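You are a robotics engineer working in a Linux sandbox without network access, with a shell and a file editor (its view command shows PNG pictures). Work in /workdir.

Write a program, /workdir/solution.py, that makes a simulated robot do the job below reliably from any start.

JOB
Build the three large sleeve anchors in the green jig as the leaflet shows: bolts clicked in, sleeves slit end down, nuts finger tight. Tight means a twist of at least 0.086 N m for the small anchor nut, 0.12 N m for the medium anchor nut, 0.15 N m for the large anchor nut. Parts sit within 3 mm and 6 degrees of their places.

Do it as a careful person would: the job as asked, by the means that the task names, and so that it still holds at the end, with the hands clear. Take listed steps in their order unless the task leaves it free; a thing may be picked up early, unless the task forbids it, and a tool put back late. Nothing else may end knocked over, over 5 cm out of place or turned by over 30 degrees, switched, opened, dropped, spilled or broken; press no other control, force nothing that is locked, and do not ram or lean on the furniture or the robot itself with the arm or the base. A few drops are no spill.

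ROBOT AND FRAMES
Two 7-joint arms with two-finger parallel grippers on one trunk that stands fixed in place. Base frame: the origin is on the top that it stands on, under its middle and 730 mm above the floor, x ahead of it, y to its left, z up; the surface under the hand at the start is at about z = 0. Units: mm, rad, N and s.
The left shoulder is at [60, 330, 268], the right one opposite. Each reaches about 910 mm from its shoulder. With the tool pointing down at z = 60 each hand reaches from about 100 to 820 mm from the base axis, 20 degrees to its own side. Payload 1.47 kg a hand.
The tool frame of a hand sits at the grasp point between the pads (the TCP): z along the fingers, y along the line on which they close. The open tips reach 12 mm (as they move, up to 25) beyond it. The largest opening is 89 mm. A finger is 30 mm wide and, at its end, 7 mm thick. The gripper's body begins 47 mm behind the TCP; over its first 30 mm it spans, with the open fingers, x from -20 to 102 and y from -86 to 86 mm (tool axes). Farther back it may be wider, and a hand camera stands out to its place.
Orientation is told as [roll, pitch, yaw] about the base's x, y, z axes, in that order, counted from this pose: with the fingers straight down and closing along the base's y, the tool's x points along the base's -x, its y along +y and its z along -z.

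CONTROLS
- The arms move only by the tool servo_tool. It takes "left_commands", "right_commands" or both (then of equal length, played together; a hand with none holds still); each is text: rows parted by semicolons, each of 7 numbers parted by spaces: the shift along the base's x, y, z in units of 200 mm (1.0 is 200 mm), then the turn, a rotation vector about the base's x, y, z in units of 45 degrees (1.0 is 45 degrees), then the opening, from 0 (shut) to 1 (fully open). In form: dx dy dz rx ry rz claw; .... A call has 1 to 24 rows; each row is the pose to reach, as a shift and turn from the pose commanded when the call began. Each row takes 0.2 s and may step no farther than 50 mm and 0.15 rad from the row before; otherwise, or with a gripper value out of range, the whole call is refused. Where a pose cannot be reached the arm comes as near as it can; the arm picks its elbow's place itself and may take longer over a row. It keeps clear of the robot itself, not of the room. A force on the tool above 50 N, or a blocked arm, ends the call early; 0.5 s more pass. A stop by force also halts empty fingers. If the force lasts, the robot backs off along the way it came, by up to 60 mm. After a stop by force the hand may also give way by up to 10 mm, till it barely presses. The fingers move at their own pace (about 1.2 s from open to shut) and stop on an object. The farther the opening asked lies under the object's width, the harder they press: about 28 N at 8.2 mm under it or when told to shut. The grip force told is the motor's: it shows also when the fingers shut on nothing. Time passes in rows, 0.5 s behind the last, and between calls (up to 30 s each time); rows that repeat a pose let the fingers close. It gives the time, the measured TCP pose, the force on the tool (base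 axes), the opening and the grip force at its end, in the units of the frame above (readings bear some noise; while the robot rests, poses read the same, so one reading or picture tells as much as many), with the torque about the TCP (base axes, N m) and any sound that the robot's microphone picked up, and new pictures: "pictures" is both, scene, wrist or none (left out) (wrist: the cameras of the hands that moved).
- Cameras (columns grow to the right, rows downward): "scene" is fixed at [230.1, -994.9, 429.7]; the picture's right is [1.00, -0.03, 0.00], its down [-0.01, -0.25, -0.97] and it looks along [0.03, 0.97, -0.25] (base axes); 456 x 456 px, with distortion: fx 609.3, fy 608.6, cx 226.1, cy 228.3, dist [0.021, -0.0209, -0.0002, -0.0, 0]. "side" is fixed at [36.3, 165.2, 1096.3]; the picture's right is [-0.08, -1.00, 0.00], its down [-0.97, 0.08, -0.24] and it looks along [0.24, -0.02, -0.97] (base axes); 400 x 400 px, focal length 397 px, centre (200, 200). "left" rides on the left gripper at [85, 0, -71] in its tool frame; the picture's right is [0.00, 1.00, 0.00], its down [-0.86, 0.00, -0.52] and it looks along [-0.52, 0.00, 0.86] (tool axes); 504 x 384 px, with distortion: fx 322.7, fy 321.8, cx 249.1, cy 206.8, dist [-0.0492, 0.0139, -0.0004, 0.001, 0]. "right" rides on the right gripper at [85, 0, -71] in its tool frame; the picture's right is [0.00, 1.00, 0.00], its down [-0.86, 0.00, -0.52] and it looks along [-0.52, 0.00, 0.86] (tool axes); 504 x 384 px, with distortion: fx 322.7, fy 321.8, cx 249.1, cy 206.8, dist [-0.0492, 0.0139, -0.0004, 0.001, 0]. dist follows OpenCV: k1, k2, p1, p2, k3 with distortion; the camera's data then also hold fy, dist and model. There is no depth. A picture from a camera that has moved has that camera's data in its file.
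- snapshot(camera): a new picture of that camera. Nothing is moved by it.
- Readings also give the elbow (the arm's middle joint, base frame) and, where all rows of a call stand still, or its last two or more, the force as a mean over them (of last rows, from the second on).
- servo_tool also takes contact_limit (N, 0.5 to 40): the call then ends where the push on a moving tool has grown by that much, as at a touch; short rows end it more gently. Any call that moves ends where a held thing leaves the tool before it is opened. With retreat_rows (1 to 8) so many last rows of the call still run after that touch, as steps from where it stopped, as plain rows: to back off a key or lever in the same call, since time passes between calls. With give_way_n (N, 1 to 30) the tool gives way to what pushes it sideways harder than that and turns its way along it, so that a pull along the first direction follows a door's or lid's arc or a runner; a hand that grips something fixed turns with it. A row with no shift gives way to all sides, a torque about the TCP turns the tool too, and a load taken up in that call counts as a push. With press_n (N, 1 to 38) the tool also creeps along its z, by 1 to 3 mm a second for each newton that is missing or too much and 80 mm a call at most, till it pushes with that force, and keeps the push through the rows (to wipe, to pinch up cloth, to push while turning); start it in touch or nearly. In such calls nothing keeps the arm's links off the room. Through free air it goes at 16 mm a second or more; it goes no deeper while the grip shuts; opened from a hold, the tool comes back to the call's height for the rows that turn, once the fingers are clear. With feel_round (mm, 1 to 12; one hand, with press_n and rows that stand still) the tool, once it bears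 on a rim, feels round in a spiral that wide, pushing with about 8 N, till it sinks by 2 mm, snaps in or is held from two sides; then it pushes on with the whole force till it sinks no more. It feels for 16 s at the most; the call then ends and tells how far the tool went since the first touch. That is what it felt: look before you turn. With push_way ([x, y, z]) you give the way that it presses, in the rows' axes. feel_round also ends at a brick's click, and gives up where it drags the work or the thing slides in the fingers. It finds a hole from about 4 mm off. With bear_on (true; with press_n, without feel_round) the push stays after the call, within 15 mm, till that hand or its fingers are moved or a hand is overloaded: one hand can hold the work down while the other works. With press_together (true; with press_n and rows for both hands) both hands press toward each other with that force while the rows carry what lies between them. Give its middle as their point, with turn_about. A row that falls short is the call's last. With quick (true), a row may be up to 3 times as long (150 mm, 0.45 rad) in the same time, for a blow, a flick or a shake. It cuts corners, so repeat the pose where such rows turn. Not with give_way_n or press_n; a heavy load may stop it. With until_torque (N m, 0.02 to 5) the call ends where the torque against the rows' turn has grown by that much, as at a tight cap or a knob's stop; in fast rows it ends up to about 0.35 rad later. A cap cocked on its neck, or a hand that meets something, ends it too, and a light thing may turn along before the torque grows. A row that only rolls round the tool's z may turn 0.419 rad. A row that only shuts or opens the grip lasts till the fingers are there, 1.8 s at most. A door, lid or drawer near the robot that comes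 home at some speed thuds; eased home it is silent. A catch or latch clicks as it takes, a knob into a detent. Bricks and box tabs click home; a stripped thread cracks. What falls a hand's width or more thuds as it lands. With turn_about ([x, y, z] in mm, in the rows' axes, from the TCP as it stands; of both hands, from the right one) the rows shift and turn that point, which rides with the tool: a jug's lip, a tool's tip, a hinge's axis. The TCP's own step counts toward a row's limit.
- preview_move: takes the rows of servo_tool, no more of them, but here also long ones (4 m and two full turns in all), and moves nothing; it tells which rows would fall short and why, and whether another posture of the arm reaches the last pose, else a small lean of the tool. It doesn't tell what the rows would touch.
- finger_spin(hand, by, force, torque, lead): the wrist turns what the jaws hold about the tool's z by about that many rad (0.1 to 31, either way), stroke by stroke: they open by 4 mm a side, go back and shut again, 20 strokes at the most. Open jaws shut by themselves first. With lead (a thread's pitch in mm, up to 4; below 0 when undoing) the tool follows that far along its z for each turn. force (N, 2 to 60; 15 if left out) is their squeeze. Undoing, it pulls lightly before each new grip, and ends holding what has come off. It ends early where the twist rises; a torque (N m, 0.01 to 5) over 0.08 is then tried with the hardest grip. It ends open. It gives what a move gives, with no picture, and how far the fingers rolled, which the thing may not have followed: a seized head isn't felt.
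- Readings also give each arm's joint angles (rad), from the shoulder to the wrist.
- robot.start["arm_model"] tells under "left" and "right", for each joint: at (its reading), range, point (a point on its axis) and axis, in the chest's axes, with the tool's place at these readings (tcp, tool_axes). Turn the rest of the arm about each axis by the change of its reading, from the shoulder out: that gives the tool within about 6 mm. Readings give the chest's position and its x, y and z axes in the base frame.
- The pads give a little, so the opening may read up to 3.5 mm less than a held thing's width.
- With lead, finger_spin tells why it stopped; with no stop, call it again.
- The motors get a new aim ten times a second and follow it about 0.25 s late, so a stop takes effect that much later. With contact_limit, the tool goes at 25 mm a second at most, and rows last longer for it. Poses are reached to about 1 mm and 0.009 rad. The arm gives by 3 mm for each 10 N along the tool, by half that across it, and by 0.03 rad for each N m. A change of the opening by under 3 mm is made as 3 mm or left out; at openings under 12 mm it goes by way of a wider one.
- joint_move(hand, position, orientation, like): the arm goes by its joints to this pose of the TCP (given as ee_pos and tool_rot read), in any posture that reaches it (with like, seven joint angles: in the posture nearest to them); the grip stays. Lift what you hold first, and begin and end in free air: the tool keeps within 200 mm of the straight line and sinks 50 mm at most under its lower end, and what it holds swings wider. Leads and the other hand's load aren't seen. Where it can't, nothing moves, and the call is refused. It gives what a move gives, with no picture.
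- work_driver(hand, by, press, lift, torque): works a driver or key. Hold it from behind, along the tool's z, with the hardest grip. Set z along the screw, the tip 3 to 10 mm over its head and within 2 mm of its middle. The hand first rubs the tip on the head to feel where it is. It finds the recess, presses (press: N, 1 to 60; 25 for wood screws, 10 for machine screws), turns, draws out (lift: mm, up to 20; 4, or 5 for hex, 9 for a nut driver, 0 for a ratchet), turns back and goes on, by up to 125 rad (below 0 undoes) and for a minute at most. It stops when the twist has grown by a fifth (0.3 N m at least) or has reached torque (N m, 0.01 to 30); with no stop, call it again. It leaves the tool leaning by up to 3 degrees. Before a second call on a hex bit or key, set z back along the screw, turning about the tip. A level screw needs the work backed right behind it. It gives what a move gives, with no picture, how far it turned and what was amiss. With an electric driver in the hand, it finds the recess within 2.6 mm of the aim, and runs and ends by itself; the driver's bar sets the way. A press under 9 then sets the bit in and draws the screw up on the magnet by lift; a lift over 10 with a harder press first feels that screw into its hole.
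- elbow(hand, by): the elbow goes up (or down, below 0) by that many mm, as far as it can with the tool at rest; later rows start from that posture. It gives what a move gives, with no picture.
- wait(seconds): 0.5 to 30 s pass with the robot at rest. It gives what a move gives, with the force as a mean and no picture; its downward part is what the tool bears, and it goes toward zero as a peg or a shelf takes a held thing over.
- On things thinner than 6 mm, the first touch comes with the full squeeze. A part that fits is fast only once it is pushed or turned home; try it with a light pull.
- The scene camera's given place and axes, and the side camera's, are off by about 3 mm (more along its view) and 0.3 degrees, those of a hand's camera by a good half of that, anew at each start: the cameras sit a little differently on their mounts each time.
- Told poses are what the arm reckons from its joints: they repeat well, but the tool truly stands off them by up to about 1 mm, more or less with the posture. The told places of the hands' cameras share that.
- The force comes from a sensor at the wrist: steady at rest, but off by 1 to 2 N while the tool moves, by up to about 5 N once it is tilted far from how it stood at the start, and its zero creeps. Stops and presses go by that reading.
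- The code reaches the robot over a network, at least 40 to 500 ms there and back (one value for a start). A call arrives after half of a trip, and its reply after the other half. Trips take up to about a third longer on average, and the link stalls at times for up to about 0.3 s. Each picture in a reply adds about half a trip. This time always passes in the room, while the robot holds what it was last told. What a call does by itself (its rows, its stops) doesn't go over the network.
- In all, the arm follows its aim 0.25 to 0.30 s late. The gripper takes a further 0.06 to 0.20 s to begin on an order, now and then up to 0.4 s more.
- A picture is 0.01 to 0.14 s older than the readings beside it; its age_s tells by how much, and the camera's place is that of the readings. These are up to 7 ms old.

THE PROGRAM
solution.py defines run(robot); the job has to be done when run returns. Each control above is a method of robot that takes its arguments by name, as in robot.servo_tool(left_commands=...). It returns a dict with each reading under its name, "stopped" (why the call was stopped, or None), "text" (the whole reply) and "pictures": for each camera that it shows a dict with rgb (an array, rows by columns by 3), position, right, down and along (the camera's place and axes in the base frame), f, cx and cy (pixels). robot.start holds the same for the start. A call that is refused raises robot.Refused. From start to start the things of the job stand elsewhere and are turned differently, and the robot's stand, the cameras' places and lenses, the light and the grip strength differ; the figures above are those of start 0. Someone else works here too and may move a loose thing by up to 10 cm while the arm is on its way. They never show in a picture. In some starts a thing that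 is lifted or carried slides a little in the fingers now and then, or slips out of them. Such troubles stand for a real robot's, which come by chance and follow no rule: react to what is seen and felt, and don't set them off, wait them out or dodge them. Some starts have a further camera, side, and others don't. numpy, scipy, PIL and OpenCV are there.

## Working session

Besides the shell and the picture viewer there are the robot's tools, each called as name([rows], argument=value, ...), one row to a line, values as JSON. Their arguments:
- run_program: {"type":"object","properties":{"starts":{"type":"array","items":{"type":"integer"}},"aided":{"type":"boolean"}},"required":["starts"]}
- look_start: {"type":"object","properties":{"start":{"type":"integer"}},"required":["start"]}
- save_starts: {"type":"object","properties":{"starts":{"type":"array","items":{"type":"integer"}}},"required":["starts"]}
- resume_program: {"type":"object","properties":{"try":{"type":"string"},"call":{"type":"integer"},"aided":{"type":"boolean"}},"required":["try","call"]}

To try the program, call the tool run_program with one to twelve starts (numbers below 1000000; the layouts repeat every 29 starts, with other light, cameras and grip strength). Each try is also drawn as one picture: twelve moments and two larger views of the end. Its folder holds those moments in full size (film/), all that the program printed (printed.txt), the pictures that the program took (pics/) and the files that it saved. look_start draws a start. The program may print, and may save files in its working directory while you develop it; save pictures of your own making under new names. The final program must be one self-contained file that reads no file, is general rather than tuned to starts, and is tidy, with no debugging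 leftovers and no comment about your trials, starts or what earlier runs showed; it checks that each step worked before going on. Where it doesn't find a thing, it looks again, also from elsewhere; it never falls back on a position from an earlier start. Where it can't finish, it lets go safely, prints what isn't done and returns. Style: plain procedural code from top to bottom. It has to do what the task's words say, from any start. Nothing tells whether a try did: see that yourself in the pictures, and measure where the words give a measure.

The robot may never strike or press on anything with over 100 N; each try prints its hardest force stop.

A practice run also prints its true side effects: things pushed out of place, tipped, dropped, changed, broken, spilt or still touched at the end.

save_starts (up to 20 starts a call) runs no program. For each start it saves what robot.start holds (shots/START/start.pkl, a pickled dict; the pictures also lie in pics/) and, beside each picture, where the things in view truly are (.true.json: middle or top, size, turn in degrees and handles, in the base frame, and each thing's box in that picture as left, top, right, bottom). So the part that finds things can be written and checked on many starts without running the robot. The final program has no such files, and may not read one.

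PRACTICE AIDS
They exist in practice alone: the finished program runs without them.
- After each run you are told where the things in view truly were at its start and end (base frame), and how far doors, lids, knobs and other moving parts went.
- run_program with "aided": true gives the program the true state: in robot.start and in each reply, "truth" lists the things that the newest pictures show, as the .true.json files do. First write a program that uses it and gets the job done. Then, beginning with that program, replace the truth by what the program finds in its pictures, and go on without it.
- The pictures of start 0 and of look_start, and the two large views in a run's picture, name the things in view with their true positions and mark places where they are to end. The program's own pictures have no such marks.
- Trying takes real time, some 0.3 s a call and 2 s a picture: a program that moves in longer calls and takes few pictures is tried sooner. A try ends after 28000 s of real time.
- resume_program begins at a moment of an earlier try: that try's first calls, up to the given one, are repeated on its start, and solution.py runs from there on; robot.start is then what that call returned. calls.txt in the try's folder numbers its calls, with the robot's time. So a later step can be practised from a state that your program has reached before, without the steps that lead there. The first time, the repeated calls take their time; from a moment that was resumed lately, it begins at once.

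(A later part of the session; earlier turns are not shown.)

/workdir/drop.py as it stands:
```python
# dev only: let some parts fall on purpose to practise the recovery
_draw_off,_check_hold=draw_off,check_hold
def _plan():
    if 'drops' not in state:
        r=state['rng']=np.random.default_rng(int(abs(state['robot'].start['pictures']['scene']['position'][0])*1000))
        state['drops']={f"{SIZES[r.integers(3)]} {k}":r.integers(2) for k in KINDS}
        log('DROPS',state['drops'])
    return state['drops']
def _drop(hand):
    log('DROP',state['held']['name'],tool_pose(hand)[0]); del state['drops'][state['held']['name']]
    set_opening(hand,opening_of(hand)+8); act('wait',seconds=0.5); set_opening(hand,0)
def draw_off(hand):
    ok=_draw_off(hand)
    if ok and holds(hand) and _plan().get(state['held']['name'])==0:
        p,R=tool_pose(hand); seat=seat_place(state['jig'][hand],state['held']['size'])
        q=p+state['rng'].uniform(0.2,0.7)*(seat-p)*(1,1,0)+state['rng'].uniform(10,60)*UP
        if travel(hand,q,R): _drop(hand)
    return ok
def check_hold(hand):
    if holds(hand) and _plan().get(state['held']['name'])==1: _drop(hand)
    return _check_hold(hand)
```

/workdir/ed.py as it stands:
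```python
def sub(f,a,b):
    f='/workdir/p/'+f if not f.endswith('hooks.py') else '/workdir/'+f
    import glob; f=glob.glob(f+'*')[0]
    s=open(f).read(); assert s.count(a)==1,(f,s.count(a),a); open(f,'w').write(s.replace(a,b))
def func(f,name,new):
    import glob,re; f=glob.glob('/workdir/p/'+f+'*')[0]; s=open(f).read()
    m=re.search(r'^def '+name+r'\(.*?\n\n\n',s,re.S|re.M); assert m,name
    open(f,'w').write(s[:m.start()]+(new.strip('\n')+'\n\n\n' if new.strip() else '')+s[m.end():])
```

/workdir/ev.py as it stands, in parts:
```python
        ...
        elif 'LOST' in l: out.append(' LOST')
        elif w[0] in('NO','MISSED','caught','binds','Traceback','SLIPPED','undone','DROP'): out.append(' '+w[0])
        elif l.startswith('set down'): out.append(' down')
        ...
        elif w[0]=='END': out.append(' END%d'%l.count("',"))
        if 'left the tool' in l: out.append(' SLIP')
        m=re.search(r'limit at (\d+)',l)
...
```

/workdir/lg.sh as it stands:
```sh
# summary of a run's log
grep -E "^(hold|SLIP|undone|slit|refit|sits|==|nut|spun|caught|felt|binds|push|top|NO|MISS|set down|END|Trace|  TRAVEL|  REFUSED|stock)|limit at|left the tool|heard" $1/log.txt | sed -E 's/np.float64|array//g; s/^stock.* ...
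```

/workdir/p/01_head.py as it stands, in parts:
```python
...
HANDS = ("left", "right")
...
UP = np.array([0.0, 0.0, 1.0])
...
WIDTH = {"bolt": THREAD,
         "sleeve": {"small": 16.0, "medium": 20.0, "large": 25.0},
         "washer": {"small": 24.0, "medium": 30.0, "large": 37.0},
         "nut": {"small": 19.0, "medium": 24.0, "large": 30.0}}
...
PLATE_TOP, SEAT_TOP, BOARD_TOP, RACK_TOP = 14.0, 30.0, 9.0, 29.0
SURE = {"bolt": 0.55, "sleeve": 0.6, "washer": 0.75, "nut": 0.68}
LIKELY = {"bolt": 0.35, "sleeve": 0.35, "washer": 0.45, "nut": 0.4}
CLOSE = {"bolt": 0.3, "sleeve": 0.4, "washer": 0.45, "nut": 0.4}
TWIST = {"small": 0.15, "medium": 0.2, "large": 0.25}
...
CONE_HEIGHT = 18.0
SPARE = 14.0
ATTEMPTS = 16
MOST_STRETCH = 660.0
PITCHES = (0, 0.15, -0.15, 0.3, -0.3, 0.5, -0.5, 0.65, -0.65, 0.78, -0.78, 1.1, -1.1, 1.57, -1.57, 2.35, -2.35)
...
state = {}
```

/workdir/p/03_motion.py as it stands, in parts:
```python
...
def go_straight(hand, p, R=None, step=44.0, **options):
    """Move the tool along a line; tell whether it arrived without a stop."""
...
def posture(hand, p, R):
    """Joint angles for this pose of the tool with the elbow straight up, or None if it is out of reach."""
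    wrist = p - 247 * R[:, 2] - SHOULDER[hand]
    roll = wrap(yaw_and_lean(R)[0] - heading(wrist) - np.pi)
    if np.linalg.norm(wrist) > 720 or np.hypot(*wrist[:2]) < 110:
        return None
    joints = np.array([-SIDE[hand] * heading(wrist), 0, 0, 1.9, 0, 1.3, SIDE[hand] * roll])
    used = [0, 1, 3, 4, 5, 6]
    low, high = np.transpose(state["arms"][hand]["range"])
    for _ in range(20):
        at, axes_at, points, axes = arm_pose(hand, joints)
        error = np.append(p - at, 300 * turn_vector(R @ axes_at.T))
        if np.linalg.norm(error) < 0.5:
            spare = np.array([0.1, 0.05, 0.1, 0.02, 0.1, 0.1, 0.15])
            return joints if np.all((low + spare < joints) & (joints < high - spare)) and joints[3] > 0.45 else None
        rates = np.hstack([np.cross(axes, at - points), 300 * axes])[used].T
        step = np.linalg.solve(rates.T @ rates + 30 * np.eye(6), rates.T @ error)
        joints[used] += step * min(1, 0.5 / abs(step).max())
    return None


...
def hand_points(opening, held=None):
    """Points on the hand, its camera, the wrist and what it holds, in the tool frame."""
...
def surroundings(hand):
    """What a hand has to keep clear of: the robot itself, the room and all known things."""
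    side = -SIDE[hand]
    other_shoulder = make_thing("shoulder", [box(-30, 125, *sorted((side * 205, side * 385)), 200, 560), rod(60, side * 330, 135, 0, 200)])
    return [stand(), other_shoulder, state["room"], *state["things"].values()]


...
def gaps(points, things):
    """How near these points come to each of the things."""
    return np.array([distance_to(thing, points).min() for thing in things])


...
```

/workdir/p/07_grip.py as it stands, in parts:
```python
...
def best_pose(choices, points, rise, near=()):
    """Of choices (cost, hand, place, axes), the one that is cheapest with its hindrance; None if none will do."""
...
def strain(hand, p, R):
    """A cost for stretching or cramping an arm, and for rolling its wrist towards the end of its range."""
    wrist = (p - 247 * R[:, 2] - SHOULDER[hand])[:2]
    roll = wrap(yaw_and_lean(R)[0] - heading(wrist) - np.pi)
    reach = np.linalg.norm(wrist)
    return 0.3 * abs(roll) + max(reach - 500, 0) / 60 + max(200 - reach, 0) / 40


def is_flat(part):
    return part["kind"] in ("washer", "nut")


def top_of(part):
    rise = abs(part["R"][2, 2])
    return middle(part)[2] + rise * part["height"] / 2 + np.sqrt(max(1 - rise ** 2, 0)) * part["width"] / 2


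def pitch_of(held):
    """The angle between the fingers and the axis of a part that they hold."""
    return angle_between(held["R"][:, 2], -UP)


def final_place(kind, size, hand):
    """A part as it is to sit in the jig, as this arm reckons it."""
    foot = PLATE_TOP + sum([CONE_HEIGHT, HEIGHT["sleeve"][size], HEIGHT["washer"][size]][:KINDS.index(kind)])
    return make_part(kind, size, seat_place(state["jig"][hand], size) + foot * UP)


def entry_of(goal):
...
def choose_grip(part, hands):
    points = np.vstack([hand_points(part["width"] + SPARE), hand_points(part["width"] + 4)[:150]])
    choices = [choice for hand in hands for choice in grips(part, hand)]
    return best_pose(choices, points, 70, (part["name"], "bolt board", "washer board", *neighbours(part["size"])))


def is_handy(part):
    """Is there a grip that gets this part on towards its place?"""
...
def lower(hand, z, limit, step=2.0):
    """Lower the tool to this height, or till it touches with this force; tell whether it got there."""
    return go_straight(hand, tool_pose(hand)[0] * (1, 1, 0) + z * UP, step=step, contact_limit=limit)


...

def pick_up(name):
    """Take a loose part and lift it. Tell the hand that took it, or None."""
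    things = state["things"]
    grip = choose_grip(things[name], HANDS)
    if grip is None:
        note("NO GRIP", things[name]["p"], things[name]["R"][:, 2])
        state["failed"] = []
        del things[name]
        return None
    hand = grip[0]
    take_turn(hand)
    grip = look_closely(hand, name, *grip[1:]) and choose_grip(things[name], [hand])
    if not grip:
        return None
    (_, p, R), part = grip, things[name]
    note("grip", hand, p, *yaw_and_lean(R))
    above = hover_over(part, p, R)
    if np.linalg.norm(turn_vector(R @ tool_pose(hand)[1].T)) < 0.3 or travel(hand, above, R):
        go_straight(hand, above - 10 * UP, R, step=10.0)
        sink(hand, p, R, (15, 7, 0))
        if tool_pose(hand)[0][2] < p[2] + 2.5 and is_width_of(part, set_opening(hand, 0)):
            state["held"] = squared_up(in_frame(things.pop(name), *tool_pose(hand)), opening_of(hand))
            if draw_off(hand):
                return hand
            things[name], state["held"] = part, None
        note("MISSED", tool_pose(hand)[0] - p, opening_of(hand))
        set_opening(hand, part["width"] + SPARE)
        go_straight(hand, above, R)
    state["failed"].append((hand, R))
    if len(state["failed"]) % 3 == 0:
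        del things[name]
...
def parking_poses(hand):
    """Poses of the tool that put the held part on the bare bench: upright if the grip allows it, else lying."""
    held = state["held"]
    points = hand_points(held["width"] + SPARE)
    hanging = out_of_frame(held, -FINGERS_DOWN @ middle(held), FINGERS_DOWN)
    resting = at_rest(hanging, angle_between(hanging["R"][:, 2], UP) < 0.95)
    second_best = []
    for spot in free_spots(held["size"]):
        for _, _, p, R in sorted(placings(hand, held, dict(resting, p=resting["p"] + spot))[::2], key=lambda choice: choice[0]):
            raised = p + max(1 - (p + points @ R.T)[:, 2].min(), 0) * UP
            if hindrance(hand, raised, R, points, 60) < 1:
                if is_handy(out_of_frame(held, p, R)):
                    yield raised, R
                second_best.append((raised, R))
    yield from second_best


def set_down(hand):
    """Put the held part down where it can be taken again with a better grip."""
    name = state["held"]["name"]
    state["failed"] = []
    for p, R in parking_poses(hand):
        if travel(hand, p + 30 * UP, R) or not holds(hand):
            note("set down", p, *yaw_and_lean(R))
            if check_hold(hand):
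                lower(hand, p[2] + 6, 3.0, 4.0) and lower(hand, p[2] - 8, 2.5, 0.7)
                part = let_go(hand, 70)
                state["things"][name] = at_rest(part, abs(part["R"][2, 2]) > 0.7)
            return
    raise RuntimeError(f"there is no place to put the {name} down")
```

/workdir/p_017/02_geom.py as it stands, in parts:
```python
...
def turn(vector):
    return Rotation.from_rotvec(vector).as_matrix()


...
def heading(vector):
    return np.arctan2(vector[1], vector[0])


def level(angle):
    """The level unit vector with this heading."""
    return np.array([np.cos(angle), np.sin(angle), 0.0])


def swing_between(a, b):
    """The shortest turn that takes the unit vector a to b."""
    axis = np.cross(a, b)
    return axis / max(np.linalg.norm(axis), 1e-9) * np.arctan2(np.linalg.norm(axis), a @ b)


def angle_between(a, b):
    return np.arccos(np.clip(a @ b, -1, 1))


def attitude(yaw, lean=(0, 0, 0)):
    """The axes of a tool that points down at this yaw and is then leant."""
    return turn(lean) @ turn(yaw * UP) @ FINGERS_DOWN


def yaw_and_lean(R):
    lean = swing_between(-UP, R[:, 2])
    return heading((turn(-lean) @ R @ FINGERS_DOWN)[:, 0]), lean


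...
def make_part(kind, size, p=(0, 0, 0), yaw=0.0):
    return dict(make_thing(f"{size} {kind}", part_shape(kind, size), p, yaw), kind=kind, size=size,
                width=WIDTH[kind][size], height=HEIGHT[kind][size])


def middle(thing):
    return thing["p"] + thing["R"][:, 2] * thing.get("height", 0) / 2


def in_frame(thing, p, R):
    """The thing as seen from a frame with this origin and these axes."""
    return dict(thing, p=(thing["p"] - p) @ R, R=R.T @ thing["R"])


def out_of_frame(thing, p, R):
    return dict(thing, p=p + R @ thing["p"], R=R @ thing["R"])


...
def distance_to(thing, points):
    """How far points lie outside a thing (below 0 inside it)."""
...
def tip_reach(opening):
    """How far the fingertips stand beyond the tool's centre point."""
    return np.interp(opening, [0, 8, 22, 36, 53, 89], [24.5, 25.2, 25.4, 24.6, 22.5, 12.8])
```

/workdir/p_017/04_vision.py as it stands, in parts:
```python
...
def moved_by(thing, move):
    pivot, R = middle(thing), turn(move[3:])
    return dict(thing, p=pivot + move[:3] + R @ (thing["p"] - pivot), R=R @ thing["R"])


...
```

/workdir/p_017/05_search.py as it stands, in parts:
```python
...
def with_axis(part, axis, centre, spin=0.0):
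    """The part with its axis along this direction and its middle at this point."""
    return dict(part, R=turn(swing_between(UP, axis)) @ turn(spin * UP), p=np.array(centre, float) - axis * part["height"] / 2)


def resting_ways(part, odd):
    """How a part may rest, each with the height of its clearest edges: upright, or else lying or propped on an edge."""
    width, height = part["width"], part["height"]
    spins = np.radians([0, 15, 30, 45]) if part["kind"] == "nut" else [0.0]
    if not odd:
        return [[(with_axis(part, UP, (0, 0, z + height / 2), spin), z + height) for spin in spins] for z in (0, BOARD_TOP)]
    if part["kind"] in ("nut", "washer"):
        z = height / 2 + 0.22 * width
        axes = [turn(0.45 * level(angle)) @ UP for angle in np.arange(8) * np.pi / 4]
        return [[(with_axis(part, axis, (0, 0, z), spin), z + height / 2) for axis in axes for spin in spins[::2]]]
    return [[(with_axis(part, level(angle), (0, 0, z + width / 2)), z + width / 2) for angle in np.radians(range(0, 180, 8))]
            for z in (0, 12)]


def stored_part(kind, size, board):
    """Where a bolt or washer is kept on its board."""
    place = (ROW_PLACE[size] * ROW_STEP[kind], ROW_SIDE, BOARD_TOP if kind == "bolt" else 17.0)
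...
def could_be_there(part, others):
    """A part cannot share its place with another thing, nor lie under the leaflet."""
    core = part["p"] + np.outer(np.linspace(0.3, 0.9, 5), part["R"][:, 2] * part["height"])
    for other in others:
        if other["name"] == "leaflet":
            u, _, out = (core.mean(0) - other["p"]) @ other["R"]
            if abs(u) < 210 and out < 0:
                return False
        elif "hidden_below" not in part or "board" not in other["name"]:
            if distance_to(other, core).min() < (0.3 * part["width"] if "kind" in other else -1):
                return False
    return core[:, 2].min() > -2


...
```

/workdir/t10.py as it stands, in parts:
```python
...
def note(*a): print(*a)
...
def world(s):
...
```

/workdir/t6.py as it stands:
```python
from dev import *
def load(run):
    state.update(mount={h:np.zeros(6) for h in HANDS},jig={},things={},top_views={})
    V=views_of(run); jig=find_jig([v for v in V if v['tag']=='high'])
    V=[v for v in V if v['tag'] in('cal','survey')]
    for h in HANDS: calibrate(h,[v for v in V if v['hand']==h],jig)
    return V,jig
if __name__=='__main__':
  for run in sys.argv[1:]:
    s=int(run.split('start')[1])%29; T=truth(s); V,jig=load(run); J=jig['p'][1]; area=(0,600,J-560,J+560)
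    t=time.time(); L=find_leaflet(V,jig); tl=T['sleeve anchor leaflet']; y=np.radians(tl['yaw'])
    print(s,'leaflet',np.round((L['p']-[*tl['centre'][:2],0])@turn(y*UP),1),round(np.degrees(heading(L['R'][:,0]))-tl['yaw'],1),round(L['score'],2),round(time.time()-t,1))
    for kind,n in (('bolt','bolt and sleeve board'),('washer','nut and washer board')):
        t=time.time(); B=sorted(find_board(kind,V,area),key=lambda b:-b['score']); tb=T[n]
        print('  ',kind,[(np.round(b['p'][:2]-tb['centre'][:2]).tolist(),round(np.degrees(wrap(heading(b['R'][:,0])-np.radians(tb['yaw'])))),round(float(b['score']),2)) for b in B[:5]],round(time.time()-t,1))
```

```bash
cd /workdir && cp -r p p_023 && python3 - <<'E'
from ed import *
sub('01','CLOSE = {"bolt": 0.3, "sleeve": 0.4, "washer": 0.45, "nut": 0.4}','CLOSE = {"bolt": 0.3, "sleeve": 0.4, "washer": 0.55, "nut": 0.4}')
sub('01','SPARE = 14.0\n','SPARE = 14.0\nSTROKE = 70.0\n')
sub('03','''            spare = np.array([0.1, 0.05, 0.1, 0.02, 0.1, 0.1, 0.15])
''','''            fold = 0.02 + 0.22 * np.sin(joints[4]) ** 2  # a rolled forearm meets the upper arm sooner
            spare = np.array([0.1, 0.05, 0.1, fold, 0.1, 0.1, 0.15])
''')
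func('05','resting_ways','''
def resting_ways(part, odd):
    """How a part may rest, each with the height of its clearest edges: upright, or else lying or propped on an edge."""
    width, height = part["width"], part["height"]
    spins = np.radians([0, 15, 30, 45]) if part["kind"] == "nut" else [0.0]
    if not odd:
        return [[(with_axis(part, UP, (0, 0, z + height / 2), spin), z + height) for spin in spins] for z in (0, BOARD_TOP)]
    lying = [[(with_axis(part, level(angle), (0, 0, z + width / 2), angle), z + width / 2) for angle in np.radians(range(0, 180, 8))]
             for z in (0, 12)]
    if not is_flat(part):
        return lying
    z = height / 2 + 0.22 * width
    axes = [turn(0.45 * level(angle)) @ UP for angle in np.arange(8) * np.pi / 4]
    propped = [(with_axis(part, axis, (0, 0, z), spin), z + height / 2) for axis in axes for spin in spins[::2]]
    return [propped] + (lying if part["kind"] == "nut" else [])
''')
func('07','is_flat','')
sub('02','def in_frame(','''def is_flat(part):
    return part["kind"] in ("washer", "nut")


def half_extent(part, way):
    """How far a part reaches from its middle in this direction."""
    along = abs(part["R"][:, 2] @ way)
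    return along * part["height"] / 2 + np.sqrt(max(1 - along ** 2, 0)) * part["width"] / 2


def top_of(part):
    return middle(part)[2] + half_extent(part, UP)


def core_of(part):
    """Points along a part's axis."""
    return part["p"] + np.outer(np.linspace(0.3, 0.9, 5), part["R"][:, 2] * part["height"])


def in_frame(''')
func('07','top_of','')
sub('05','''    core = part["p"] + np.outer(np.linspace(0.3, 0.9, 5), part["R"][:, 2] * part["height"])
''','''    core = core_of(part)
''')
sub('07','def pick_up(name):','''def nudge(part):
    """Push a part that no grip can get at out into the open, with the back of the shut fingers."""
    fingers = hand_points(0)
    swept = np.vstack([fingers + (0, y, 0) for y in np.linspace(-STROKE / 2, STROKE / 2, 4)])
    ways = [level(heading(part["R"][:, 2]) + angle) for angle in np.arange(12) * np.pi / 6]
    rooms = [[gaps(core_of(part) + length * way, surroundings("left")).min() for length in np.linspace(0, STROKE, 5)] for way in ways]
    for room, way in sorted(zip(rooms, ways), key=lambda pair: -min(pair[0][-1], 60) - 30 * abs(pair[1] @ part["R"][:, 2])):
        choices = []
        for hand, side, pitch in product(HANDS, (-1, 1), (0, 0.4, -0.4, 0.8, -0.8)):
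            R = attitude(heading(way) + side * np.pi / 2, pitch * way)
            p = middle(part) + (STROKE / 2 - half_extent(part, -way) - SPARE) * way - tip_reach(0) * R[:, 2]
            p[2] = middle(part)[2] - half_extent(part, UP) + 3 - (fingers @ R[2]).min()
            choices.append((strain(hand, p, R) + 3 * abs(pitch), hand, p, R))
        pose = min(room) > room[0] - 3 and best_pose(choices, swept, 60, ("jig", "bolt board", "washer board"))
        if pose:
            hand, p, R = pose
            note("nudge", hand, p, way, *yaw_and_lean(R))
            take_turn(hand)
            set_opening(hand, 0)
            if travel(hand, p - STROKE / 2 * way + 60 * UP, R):
                if sink(hand, p - STROKE / 2 * way, R, (10, 0)):
                    go_straight(hand, p + STROKE / 2 * way, R, step=3.0, contact_limit=8.0)
                lift(hand, 60)
                return


def pick_up(name):''')
sub('07','''        state["failed"] = []
        del things[name]
        return None
''','''        state["failed"] = []
        part = things.pop(name)
        if part["score"] > SURE[part["kind"]]:
            nudge(part)
        return None
''')
sub('07','''        sink(hand, p, R, (15, 7, 0))
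''','''        sink(hand, p, R, (15, 7, 0))
        if p[2] - tip_reach(part["width"]) > top_of(part) - 3:  # a flat washer: the tips have to touch what it lies on
            lower(hand, p[2] - 5, 2.0, 0.7)
''')
func('07','at_rest','''
def at_rest(part, standing, most=np.pi):
    """The part as it stands or lies on the bare bench, turned towards that by no more than this angle."""
    axis = part["R"][:, 2]
    swing = swing_between(axis, np.copysign(1, axis[2]) * UP if standing else level(heading(axis)))
    part = moved_by(part, np.append(np.zeros(3), swing * min(1, most / max(np.linalg.norm(swing), 1e-9))))
    return dict(part, p=part["p"] + (half_extent(part, UP) - middle(part)[2]) * UP)
''')
sub('07','''    resting = at_rest(hanging, angle_between(hanging["R"][:, 2], UP) < 0.95)
''','''    standing = is_flat(held) or angle_between(hanging["R"][:, 2], UP) < 0.95
    resting = at_rest(hanging, standing, 0.8 if is_flat(held) else np.pi)
''')
sub('07','if is_handy(out_of_frame(held, p, R)):','if is_handy(at_rest(out_of_frame(held, p, R), standing)):')
sub('07','at_rest(part, abs(part["R"][2, 2]) > 0.7)','at_rest(part, is_flat(part) or abs(part["R"][2, 2]) > 0.7)')
E
cat > t19.py <<'E'
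from t10 import *
import itertools
def take_turn(h): pass
def set_opening(h,w): pass
def travel(h,p,R): print('   travel',h,p.round(),np.round(yaw_and_lean(R)[0],2),yaw_and_lean(R)[1].round(2)); return True
def sink(*a): return False
def lift(*a): pass
import t10
for f in sorted(glob.glob('/workdir/p/0*.py')): pass
G=nudge.__globals__; G.update(take_turn=take_turn,set_opening=set_opening,travel=travel,sink=sink,lift=lift,note=lambda *a:None)
for s,size,c,a in [(26,'large',(85,-34),None),(1,'medium',(132,320),None),(1,'small',(110,275),None),(26,'large',(100,-270),None),(26,'small',(62,5),None)]:
    th=world(s); c=np.array([*c,WIDTH['sleeve'][size]/2])
    o=min([np.zeros(3),np.array([60,330,0.]),np.array([60,-330,0.])],key=lambda o:np.linalg.norm(o-c))
    for da in (0,0.3):
        p=with_axis(make_part('sleeve',size),level(heading(c-o)+np.pi/2+da),c); th[p['name']]=p
        t=time.time(); g=choose_grip(p,HANDS); print(s,size,c,da,'grip',g and (g[0],g[1].round()),round(time.time()-t))
        del th[p['name']]
        if g is None: t=time.time(); nudge(p); print('   ',round(time.time()-t))
E
python3 t19.py
```

```text
26 large [ 85.  -34.   12.5] 0 grip None 2
    1
26 large [ 85.  -34.   12.5] 0.3 grip None 2
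    1
1 medium [132. 320.  10.] 0 grip None 1
    1
1 medium [132. 320.  10.] 0.3 grip None 1
    1
1 small [110. 275.   8.] 0 grip None 1
    1
1 small [110. 275.   8.] 0.3 grip None 1
    1
26 large [ 100.  -270.    12.5] 0 grip None 2
   travel right [ 156. -286.  101.] -2.16 [-0.67  0.44  0.  ]
    0
26 large [ 100.  -270.    12.5] 0.3 grip None 2
   travel right [  52. -238.  101.] -1.86 [-0.77  0.23  0.  ]
    0
26 small [62.  5.  8.] 0 grip None 1
    1
26 small [62.  5.  8.] 0.3 grip None 1
    1
```

```bash
cd /workdir && python3 - <<'E'
from ed import *
func('07','nudge','''
def nudge(part):
    """Push a part that no grip can get at out into the open, with the back of the shut fingers."""
    fingers, axis = hand_points(0), part["R"][:, 2]
    swept = np.vstack([fingers + (0, y, 0) for y in np.linspace(-STROKE / 2, STROKE / 2, 5)])
    ways = [level(heading(axis) + angle) for angle in np.arange(12) * np.pi / 6]
    rooms = [[gaps(core_of(part) + length * way, surroundings("left")).min() for length in np.linspace(0, STROKE, 5)] for way in ways]
    for room, way in sorted(zip(rooms, ways), key=lambda pair: -min(pair[0][-1], 60) - 30 * abs(pair[1] @ axis)):
        choices = []
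        for hand, side, pitch, aside in product(HANDS, (-1, 1), (0, 0.3, -0.3, 0.6, -0.6, 0.85, -0.85), range(-20, 21, 5)):
            R = attitude(heading(way) + side * np.pi / 2, pitch * way)
            p = middle(part) + (STROKE / 2 - half_extent(part, -way) - SPARE) * way + aside * np.cross(UP, way) - tip_reach(0) * R[:, 2]
            p[2] = middle(part)[2] - half_extent(part, UP) + 3 - (fingers @ R[2]).min()
            if distance_to(part, p + swept @ R.T).min() < -2:
                choices.append((strain(hand, p, R) + 3 * abs(pitch) + abs(aside) / 10, hand, p, R))
        pose = min(room) > room[0] - 6 and best_pose(choices, swept, 60, ("jig", "bolt board", "washer board"))
        if pose:
            hand, p, R = pose
            note("nudge", hand, p, way, *yaw_and_lean(R))
            take_turn(hand)
            set_opening(hand, 0)
            if travel(hand, p - STROKE / 2 * way + 60 * UP, R):
                if sink(hand, p - STROKE / 2 * way, R, (10, 0)):
                    go_straight(hand, p + STROKE / 2 * way, R, step=3.0, contact_limit=8.0)
                lift(hand, 60)
                return
''')
E
python3 t19.py
```

```text
26 large [ 85.  -34.   12.5] 0 grip None 2
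   travel right [104.  25.  91.] -3.0 [-0.04  0.3   0.  ]
    3
26 large [ 85.  -34.   12.5] 0.3 grip None 2
   travel left [117.  19.  91.] 3.06 [ 0.02  0.3  -0.  ]
    3
1 medium [132. 320.  10.] 0 grip None 1
   travel left [124. 263.  92.] 2.48 [ 0.37  0.47 -0.  ]
    1
1 medium [132. 320.  10.] 0.3 grip None 1
    7
1 small [110. 275.   8.] 0 grip None 1
   travel left [151. 307.  92.] 2.83 [ 0.18  0.57 -0.  ]
    1
1 small [110. 275.   8.] 0.3 grip None 1
   travel left [ 87. 229.  92.] 2.09 [ 0.52  0.3  -0.  ]
    2
26 large [ 100.  -270.    12.5] 0 grip None 2
   travel right [ 153. -289.  106.] -2.16 [-0.71  0.47  0.  ]
    1
26 large [ 100.  -270.    12.5] 0.3 grip None 2
   travel right [ 163. -287.  106.] -2.38 [-0.59  0.62  0.  ]
    3
26 small [62.  5.  8.] 0 grip None 1
    12
26 small [62.  5.  8.] 0.3 grip None 1
    13
```

```bash
cd /workdir && sed -i 's/^ATTEMPTS = 16/ATTEMPTS = 20/' p/01_head.py && sed -i "s/'SLIPPED','undone','DROP')/'SLIPPED','undone','DROP','nudge')/; s/if 'left the tool' in l: out.append(' SLIP')/if 'left the tool' in l: out.append(' SLIP')\n        if 'leant' in l or 'blocked' in l: out.append(' LEANT')/" ev.py && sed -i 's/(hold|SLIP|/(nudge|grip|DROP|hold|SLIP|/' lg.sh && sh mk.sh drop.py && python3 t10.py 0 2 5 8 11 13 16 20 22 25 2>&1 | grep -v "^slit"
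```

```text
0 L L L L L L[ss p0.15] L L L L! L L 3s
2 R L L R L[ms p0.30] L[ss p0.65]! R[lw p0.15] R R R R! R 22s
5 L L L L L[ms p0.30] L L L L L L[mn p0.30]! L 8s
8 L L L L[ls p0.30] L[ms p1.57]! L L L L R L! L! 4s
11 L L L L[ls p0.50] L L R[lw p0.15] L R R R L 4s
13 R R R L[ls p0.78]! L L R R R R[ln p0.50]! R! R 5s
16 L L L L L[ms p0.50] L L L L L L L[sn p0.30]! 7s
20 L L L L L[ms p0.15] L R R R R[ln p0.30]! R[mn p0.15]! R 10s
22 L L L L[ls p0.15] L L[ss p0.15] L L L R[ln p0.30]! L L 6s
25 L L L L[ls p0.50] L L R R R R[ln p0.30]! R L 5s
```

run_program(starts=[55,56,57,59,61,62,64,66,68])

```text
start 55: the program ran to its end; ended at 776 s after 387 calls; force stops 0; side effects: none; picture: runs/025_start55/film.png
truly, at the start (base frame, mm): small slit sleeve middle [163.0, 253.0, 29.0], turned 138.0 degrees; small anchor washer middle [310.0, -474.0, 19.0], turned -91.0 degrees; medium slit sleeve middle [302.0, 214.0, 44.0], turned -153.0 degrees; medium anchor washer middle [311.0, -342.0, 19.0], turned -91.0 degrees; large slit sleeve middle [413.0, 196.0, 41.0], turned 10.0 degrees; large anchor washer middle [310.0, -408.0, 19.0], turned -91.0 degrees; small cone bolt middle [345.0, 145.0, 54.0], turned -90.0 degrees; small anchor nut middle [465.0, -339.0, 5.0], turned -150.0 degrees; medium cone bolt middle [345.0, 255.0, 62.0], turned -90.0 degrees; medium anchor nut middle [105.0, -230.0, 6.0], turned 179.0 degrees; large cone bolt middle [345.0, 200.0, 69.0], turned -90.0 degrees; large anchor nut middle [407.0, -123.0, 8.0], turned 139.0 degrees; sleeve anchor leaflet middle [557.0, 31.0, 133.0], turned -86.0 degrees; nut and washer board middle [275.0, -408.0, 11.0], turned -91.0 degrees; bolt and sleeve board middle [310.0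, 200.0, 15.0], turned -90.0 degrees
truly, at the end (base frame, mm): small slit sleeve middle [163.0, 253.0, 29.0], turned 138.0 degrees; small anchor washer middle [310.0, -474.0, 19.0], turned -91.0 degrees; medium slit sleeve middle [302.0, 214.0, 44.0], turned -153.0 degrees; medium anchor washer middle [311.0, -342.0, 19.0], turned -91.0 degrees; large slit sleeve middle [-54.0, -107.0, 13.0], turned -169.0 degrees; large anchor washer middle [310.0, -408.0, 19.0], turned -91.0 degrees; small cone bolt middle [290.0, 5.0, 59.0], turned -120.0 degrees; small anchor nut middle [465.0, -339.0, 5.0], turned -150.0 degrees; medium cone bolt middle [290.0, -80.0, 67.0], turned -135.0 degrees; medium anchor nut middle [105.0, -230.0, 6.0], turned 179.0 degrees; large cone bolt middle [290.0, -165.0, 74.0], turned 18.0 degrees; large anchor nut middle [397.0, -137.0, 8.0], turned 129.0 degrees; nut and washer board middle [275.0, -408.0, 11.0], turned -91.0 degrees
Stopped: there is no place to put the large sleeve down. Not done: large sleeve, medium sleeve, small sleeve, large washer, medium washer, small washer, large nut, medium nut, small nut

start 56: the program ran to its end; ended at 1873 s after 792 calls; force stops 0; side effects: none; picture: runs/025_start56/film.png
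truly, at the start (base frame, mm): small slit sleeve middle [100.0, 671.0, 29.0], turned -33.0 degrees; small anchor washer middle [240.0, -12.0, 19.0], turned -79.0 degrees; medium slit sleeve middle [358.0, 292.0, 35.0], turned 150.0 degrees; medium anchor washer middle [215.0, 117.0, 19.0], turned -79.0 degrees; large slit sleeve middle [402.0, 495.0, 41.0], turned -30.0 degrees; large anchor washer middle [228.0, 53.0, 19.0], turned -79.0 degrees; small cone bolt middle [378.0, 578.0, 54.0], turned -85.0 degrees; small anchor nut middle [403.0, 282.0, 5.0], turned -175.0 degrees; medium cone bolt middle [368.0, 688.0, 62.0], turned -85.0 degrees; medium anchor nut middle [225.0, 353.0, 6.0], turned 160.0 degrees; large cone bolt middle [373.0, 633.0, 69.0], turned -85.0 degrees; large anchor nut middle [151.0, 157.0, 13.0], turned 33.0 degrees; sleeve anchor leaflet middle [576.0, 396.0, 133.0], turned -80.0 degrees; bolt and sleeve board middle [338.0, 630.0, 15.0], turned -85.0 degrees; nut and washer board middle [193.0, 46.0, 11.0], turned -79.0 degrees
truly, at the end (base frame, mm): small slit sleeve middle [290.0, 405.0, 61.0], turned -109.0 degrees; small anchor washer middle [290.0, 406.0, 92.0], turned -3.0 degrees; medium slit sleeve middle [290.0, 320.0, 67.0], turned 4.0 degrees; medium anchor washer middle [290.0, 320.0, 104.0], turned -18.0 degrees; large slit sleeve middle [290.0, 235.0, 73.0], turned -116.0 degrees; large anchor washer middle [290.0, 235.0, 116.0], turned -80.0 degrees; small cone bolt middle [290.0, 405.0, 59.0], turned -109.0 degrees; small anchor nut middle [290.0, 405.0, 98.0], turned -49.0 degrees; medium cone bolt middle [290.0, 320.0, 67.0], turned -125.0 degrees; medium anchor nut middle [290.0, 320.0, 111.0], turned -144.0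 degrees; large cone bolt middle [290.0, 235.0, 74.0], turned -131.0 degrees; large anchor nut middle [290.0, 235.0, 125.0], turned -133.0 degrees

start 57: the program ran to its end; ended at 2021 s after 799 calls; force stops 0; side effects: none; picture: runs/025_start57/film.png
truly, at the start (base frame, mm): small slit sleeve middle [243.0, 99.0, 29.0], turned 59.0 degrees; small anchor washer middle [291.0, -405.0, 19.0], turned -89.0 degrees; medium slit sleeve middle [197.0, -15.0, 35.0], turned -54.0 degrees; medium anchor washer middle [289.0, -273.0, 19.0], turned -89.0 degrees; large slit sleeve middle [61.0, 168.0, 41.0], turned 112.0 degrees; large anchor washer middle [290.0, -339.0, 19.0], turned -89.0 degrees; small cone bolt middle [348.0, 245.0, 54.0], turned -80.0 degrees; small anchor nut middle [367.0, 27.0, 5.0], turned 121.0 degrees; medium cone bolt middle [328.0, 353.0, 62.0], turned -80.0 degrees; medium anchor nut middle [442.0, -351.0, 6.0], turned -17.0 degrees; large cone bolt middle [338.0, 299.0, 69.0], turned -80.0 degrees; large anchor nut middle [172.0, -336.0, 13.0], turned -66.0 degrees; sleeve anchor leaflet middle [517.0, -59.0, 133.0], turned -94.0 degrees; nut and washer board middle [255.0, -339.0, 11.0], turned -89.0 degrees; bolt and sleeve board middle [304.0, 293.0, 15.0], turned -80.0 degrees
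truly, at the end (base frame, mm): small slit sleeve middle [290.0, 55.0, 61.0], turned 60.0 degrees; small anchor washer middle [290.0, 55.0, 92.0], turned -15.0 degrees; medium slit sleeve middle [290.0, -30.0, 67.0], turned -3.0 degrees; medium anchor washer middle [291.0, -30.0, 104.0], turned -44.0 degrees; large slit sleeve middle [290.0, -115.0, 73.0], turned -149.0 degrees; large anchor washer middle [290.0, -115.0, 116.0], turned -95.0 degrees; small cone bolt middle [290.0, 55.0, 59.0], turned -97.0 degrees; small anchor nut middle [290.0, 55.0, 98.0], turned -59.0 degrees; medium cone bolt middle [290.0, -30.0, 67.0], turned -140.0 degrees; medium anchor nut middle [290.0, -30.0, 111.0], turned 115.0 degrees; large cone bolt middle [290.0, -115.0, 74.0], turned -168.0 degrees; large anchor nut middle [290.0, -115.0, 125.0], turned -179.0 degrees

start 59: the program ran to its end; ended at 1784 s after 887 calls; force stops 0; side effects: none; picture: runs/025_start59/film.png
truly, at the start (base frame, mm): small slit sleeve middle [366.0, 354.0, 29.0], turned -35.0 degrees; small anchor washer middle [203.0, -20.0, 19.0], turned -99.0 degrees; medium slit sleeve middle [188.0, 393.0, 35.0], turned 90.0 degrees; medium anchor washer middle [224.0, 111.0, 19.0], turned -99.0 degrees; large slit sleeve middle [362.0, 447.0, 41.0], turned 149.0 degrees; large anchor washer middle [214.0, 46.0, 19.0], turned -99.0 degrees; small cone bolt middle [214.0, 566.0, 54.0], turned -117.0 degrees; small anchor nut middle [390.0, 297.0, 5.0], turned -120.0 degrees; medium cone bolt middle [265.0, 664.0, 62.0], turned -117.0 degrees; medium anchor nut middle [198.0, 263.0, 6.0], turned 61.0 degrees; large cone bolt middle [240.0, 615.0, 69.0], turned -117.0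 degrees; large anchor nut middle [406.0, 168.0, 8.0], turned -129.0 degrees; sleeve anchor leaflet middle [580.0, 394.0, 133.0], turned -89.0 degrees; nut and washer board middle [179.0, 51.0, 11.0], turned -99.0 degrees; bolt and sleeve board middle [208.0, 631.0, 15.0], turned -117.0 degrees
truly, at the end (base frame, mm): small slit sleeve middle [290.0, 406.0, 61.0], turned -21.0 degrees; small anchor washer middle [207.0, 402.0, 2.0], turned -178.0 degrees; medium slit sleeve middle [290.0, 320.0, 67.0], turned -44.0 degrees; medium anchor washer middle [289.0, 320.0, 104.0], turned -39.0 degrees; large slit sleeve middle [290.0, 235.0, 73.0], turned 120.0 degrees; large anchor washer middle [290.0, 234.0, 116.0], turned -54.0 degrees; small cone bolt middle [290.0, 405.0, 59.0], turned -162.0 degrees; small anchor nut middle [390.0, 297.0, 5.0], turned -120.0 degrees; medium cone bolt middle [290.0, 320.0, 67.0], turned -177.0 degrees; medium anchor nut middle [198.0, 263.0, 6.0], turned 61.0 degrees; large cone bolt middle [290.0, 235.0, 74.0], turned -139.0 degrees; large anchor nut middle [406.0, 168.0, 8.0], turned -129.0 degrees
Stopped: the small washer could not be put in its place. Not done: small washer, large nut, medium nut, small nut

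start 61: the program ran to its end; ended at 2908 s after 1252 calls; force stops 0; side effects: none; picture: runs/025_start61/film.png
truly, at the start (base frame, mm): small slit sleeve middle [341.0, 368.0, 29.0], turned 144.0 degrees; small anchor washer middle [355.0, -398.0, 19.0], turned -60.0 degrees; medium slit sleeve middle [190.0, 234.0, 35.0], turned -21.0 degrees; medium anchor washer middle [288.0, -284.0, 19.0], turned -60.0 degrees; large slit sleeve middle [390.0, 433.0, 41.0], turned -74.0 degrees; large anchor washer middle [321.0, -341.0, 19.0], turned -60.0 degrees; small cone bolt middle [350.0, 185.0, 54.0], turned -93.0 degrees; small anchor nut middle [215.0, -31.0, 5.0], turned 14.0 degrees; medium cone bolt middle [356.0, 294.0, 62.0], turned -93.0 degrees; medium anchor nut middle [208.0, -82.0, 6.0], turned 22.0 degrees; large cone bolt middle [353.0, 240.0, 69.0], turned -93.0 degrees; large anchor nut middle [393.0, -127.0, 8.0], turned -167.0 degrees; sleeve anchor leaflet middle [578.0, -81.0, 133.0], turned -87.0 degrees; bolt and sleeve board middle [318.0, 242.0, 15.0], turned -93.0 degrees; nut and washer board middle [291.0, -359.0, 11.0], turned -60.0 degrees
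truly, at the end (base frame, mm): small slit sleeve middle [290.0, 55.0, 61.0], turned 58.0 degrees; small anchor washer middle [290.0, 55.0, 92.0], turned -95.0 degrees; medium slit sleeve middle [290.0, -30.0, 67.0], turned 105.0 degrees; medium anchor washer middle [290.0, -30.0, 104.0], turned -30.0 degrees; large slit sleeve middle [290.0, -115.0, 73.0], turned -144.0 degrees; large anchor washer middle [290.0, -116.0, 116.0], turned -91.0 degrees; small cone bolt middle [290.0, 55.0, 59.0], turned -110.0 degrees; small anchor nut middle [290.0, 55.0, 98.0], turned 137.0 degrees; medium cone bolt middle [290.0, -30.0, 67.0], turned -154.0 degrees; medium anchor nut middle [290.0, -30.0, 111.0], turned -56.0 degrees; large cone bolt middle [290.0, -115.0, 74.0], turned -107.0 degrees; large anchor nut middle [290.0, -115.0, 125.0], turned -10.0 degrees

start 62: the program ran to its end; ended at 1566 s after 744 calls; force stops 0; side effects: none; picture: runs/025_start62/film.png
truly, at the start (base frame, mm): small slit sleeve middle [208.0, 332.0, 29.0], turned 133.0 degrees; small anchor washer middle [187.0, -52.0, 19.0], turned -110.0 degrees; medium slit sleeve middle [183.0, 285.0, 35.0], turned -21.0 degrees; medium anchor washer middle [233.0, 72.0, 19.0], turned -110.0 degrees; large slit sleeve middle [449.0, 597.0, 41.0], turned -159.0 degrees; large anchor washer middle [210.0, 10.0, 19.0], turned -110.0 degrees; small cone bolt middle [221.0, 567.0, 54.0], turned -88.0 degrees; small anchor nut middle [350.0, 56.0, 5.0], turned -76.0 degrees; medium cone bolt middle [217.0, 677.0, 62.0], turned -88.0 degrees; medium anchor nut middle [177.0, 96.0, 15.0], turned 142.0 degrees; large cone bolt middle [219.0, 622.0, 69.0], turned -88.0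 degrees; large anchor nut middle [198.0, 197.0, 8.0], turned 28.0 degrees; sleeve anchor leaflet middle [550.0, 325.0, 133.0], turned -95.0 degrees; bolt and sleeve board middle [184.0, 620.0, 15.0], turned -88.0 degrees; nut and washer board middle [177.0, 22.0, 11.0], turned -110.0 degrees
truly, at the end (base frame, mm): small slit sleeve middle [134.0, 324.0, 8.0], turned -167.0 degrees; small anchor washer middle [187.0, -52.0, 19.0], turned -110.0 degrees; medium slit sleeve middle [290.0, 320.0, 67.0], turned -21.0 degrees; medium anchor washer middle [233.0, 72.0, 19.0], turned -110.0 degrees; large slit sleeve middle [290.0, 235.0, 73.0], turned 140.0 degrees; large anchor washer middle [210.0, 10.0, 19.0], turned -110.0 degrees; small cone bolt middle [290.0, 405.0, 59.0], turned -130.0 degrees; small anchor nut middle [350.0, 56.0, 5.0], turned -76.0 degrees; medium cone bolt middle [290.0, 320.0, 67.0], turned 81.0 degrees; medium anchor nut middle [177.0, 96.0, 15.0], turned 142.0 degrees; large cone bolt middle [290.0, 235.0, 74.0], turned -176.0 degrees; large anchor nut middle [198.0, 197.0, 8.0], turned 28.0 degrees
Stopped: the small sleeve could not be put in its place. Not done: small sleeve, large washer, medium washer, small washer, large nut, medium nut, small nut

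start 64: the program ran to its end; ended at 2507 s after 1008 calls; force stops 1, the hardest at 71 N; side effects: none; picture: runs/025_start64/film.png
truly, at the start (base frame, mm): small slit sleeve middle [199.0, 382.0, 29.0], turned 74.0 degrees; small anchor washer middle [206.0, -148.0, 19.0], turned -108.0 degrees; medium slit sleeve middle [439.0, 497.0, 10.0], turned -112.0 degrees; medium anchor washer middle [248.0, -23.0, 19.0], turned -108.0 degrees; large slit sleeve middle [367.0, 304.0, 41.0], turned -26.0 degrees; large anchor washer middle [227.0, -86.0, 19.0], turned -108.0 degrees; small cone bolt middle [354.0, 486.0, 54.0], turned -108.0 degrees; small anchor nut middle [340.0, 62.0, 5.0], turned -134.0 degrees; medium cone bolt middle [388.0, 591.0, 62.0], turned -108.0 degrees; medium anchor nut middle [197.0, 88.0, 6.0], turned -121.0 degrees; large cone bolt middle [371.0, 538.0, 69.0], turned -108.0 degrees; large anchor nut middle [413.0, -157.0, 8.0], turned 37.0 degrees; sleeve anchor leaflet middle [566.0, 191.0, 133.0], turned -95.0 degrees; nut and washer board middle [194.0, -75.0, 11.0], turned -108.0 degrees; bolt and sleeve board middle [338.0, 550.0, 15.0], turned -108.0 degrees
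truly, at the end (base frame, mm): small slit sleeve middle [290.0, 305.0, 61.0], turned -108.0 degrees; small anchor washer middle [290.0, 305.0, 92.0], turned -48.0 degrees; medium slit sleeve middle [290.0, 220.0, 67.0], turned -62.0 degrees; medium anchor washer middle [290.0, 220.0, 104.0], turned -78.0 degrees; large slit sleeve middle [290.0, 135.0, 73.0], turned -71.0 degrees; large anchor washer middle [291.0, 135.0, 116.0], turned -78.0 degrees; small cone bolt middle [290.0, 305.0, 59.0], turned -143.0 degrees; small anchor nut middle [290.0, 305.0, 98.0], turned -56.0 degrees; medium cone bolt middle [290.0, 220.0, 67.0], turned -176.0 degrees; medium anchor nut middle [290.0, 220.0, 111.0], turned -131.0 degrees; large cone bolt middle [290.0, 135.0, 74.0], turned -177.0 degrees; large anchor nut middle [290.0, 135.0, 125.0], turned 31.0 degrees

start 66: the program ran to its end; ended at 1016 s after 415 calls; force stops 0; side effects: none; picture: runs/025_start66/film.png
truly, at the start (base frame, mm): small slit sleeve middle [473.0, 428.0, 29.0], turned -78.0 degrees; small anchor washer middle [289.0, -121.0, 19.0], turned -54.0 degrees; medium slit sleeve middle [240.0, 370.0, 10.0], turned -112.0 degrees; medium anchor washer middle [211.0, -14.0, 19.0], turned -54.0 degrees; large slit sleeve middle [213.0, 332.0, 41.0], turned 27.0 degrees; large anchor washer middle [250.0, -67.0, 19.0], turned -54.0 degrees; small cone bolt middle [263.0, 488.0, 54.0], turned -69.0 degrees; small anchor nut middle [369.0, 112.0, 5.0], turned 5.0 degrees; medium cone bolt middle [223.0, 590.0, 62.0], turned -69.0 degrees; medium anchor nut middle [175.0, 15.0, 12.0], turned 121.0 degrees; large cone bolt middle [243.0, 539.0, 69.0], turned -69.0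 degrees; large anchor nut middle [394.0, -199.0, 8.0], turned 27.0 degrees; sleeve anchor leaflet middle [555.0, 113.0, 133.0], turned -88.0 degrees; nut and washer board middle [222.0, -88.0, 11.0], turned -54.0 degrees; bolt and sleeve board middle [210.0, 526.0, 15.0], turned -69.0 degrees
truly, at the end (base frame, mm): small slit sleeve middle [473.0, 428.0, 29.0], turned -78.0 degrees; small anchor washer middle [289.0, -121.0, 19.0], turned -54.0 degrees; medium slit sleeve middle [237.0, 365.0, 10.0], turned -106.0 degrees; medium anchor washer middle [211.0, -14.0, 19.0], turned -54.0 degrees; large slit sleeve middle [213.0, 332.0, 41.0], turned 27.0 degrees; large anchor washer middle [250.0, -67.0, 19.0], turned -54.0 degrees; small cone bolt middle [263.0, 488.0, 54.0], turned -69.0 degrees; small anchor nut middle [369.0, 112.0, 5.0], turned 5.0 degrees; medium cone bolt middle [179.0, 383.0, 9.0], turned 121.0 degrees; medium anchor nut middle [175.0, 15.0, 12.0], turned 121.0 degrees; large cone bolt middle [290.0, 135.0, 74.0], turned -168.0 degrees; large anchor nut middle [394.0, -199.0, 8.0], turned 27.0 degrees
Stopped: the medium bolt could not be put in its place. Not done: medium bolt, small bolt, large sleeve, medium sleeve, small sleeve, large washer, medium washer, small washer, large nut, medium nut, small nut

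start 68: the program ran to its end; ended at 1873 s after 903 calls; force stops 0; side effects: none; picture: runs/025_start68/film.png
truly, at the start (base frame, mm): small slit sleeve middle [453.0, 410.0, 29.0], turned -3.0 degrees; small anchor washer middle [389.0, -359.0, 19.0], turned -94.0 degrees; medium slit sleeve middle [388.0, 463.0, 35.0], turned 165.0 degrees; medium anchor washer middle [399.0, -227.0, 19.0], turned -94.0 degrees; large slit sleeve middle [153.0, 5.0, 41.0], turned -63.0 degrees; large anchor washer middle [394.0, -293.0, 19.0], turned -94.0 degrees; small cone bolt middle [281.0, 264.0, 54.0], turned -88.0 degrees; small anchor nut middle [168.0, 53.0, 5.0], turned -95.0 degrees; medium cone bolt middle [276.0, 374.0, 62.0], turned -88.0 degrees; medium anchor nut middle [112.0, -146.0, 6.0], turned 174.0 degrees; large cone bolt middle [278.0, 319.0, 69.0], turned -88.0 degrees; large anchor nut middle [397.0, -102.0, 8.0], turned 82.0 degrees; bolt and sleeve board middle [243.0, 317.0, 15.0], turned -88.0 degrees; sleeve anchor leaflet middle [587.0, 91.0, 133.0], turned -84.0 degrees; nut and washer board middle [359.0, -291.0, 11.0], turned -94.0 degrees
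truly, at the end (base frame, mm): small slit sleeve middle [290.0, 105.0, 61.0], turned -62.0 degrees; small anchor washer middle [389.0, -359.0, 19.0], turned -94.0 degrees; medium slit sleeve middle [290.0, 20.0, 67.0], turned 91.0 degrees; medium anchor washer middle [276.0, -10.0, 16.0], turned -40.0 degrees; large slit sleeve middle [290.0, -65.0, 73.0], turned -15.0 degrees; large anchor washer middle [290.0, -64.0, 116.0], turned -50.0 degrees; small cone bolt middle [290.0, 105.0, 59.0], turned -118.0 degrees; small anchor nut middle [143.0, 46.0, 5.0], turned -106.0 degrees; medium cone bolt middle [290.0, 20.0, 67.0], turned -163.0 degrees; medium anchor nut middle [112.0, -146.0, 6.0], turned 174.0 degrees; large cone bolt middle [290.0, -65.0, 74.0], turned -74.0 degrees; large anchor nut middle [397.0, -102.0, 8.0], turned 82.0 degrees
Stopped: the medium washer could not be put in its place. Not done: medium washer, small washer, large nut, medium nut, small nut
```

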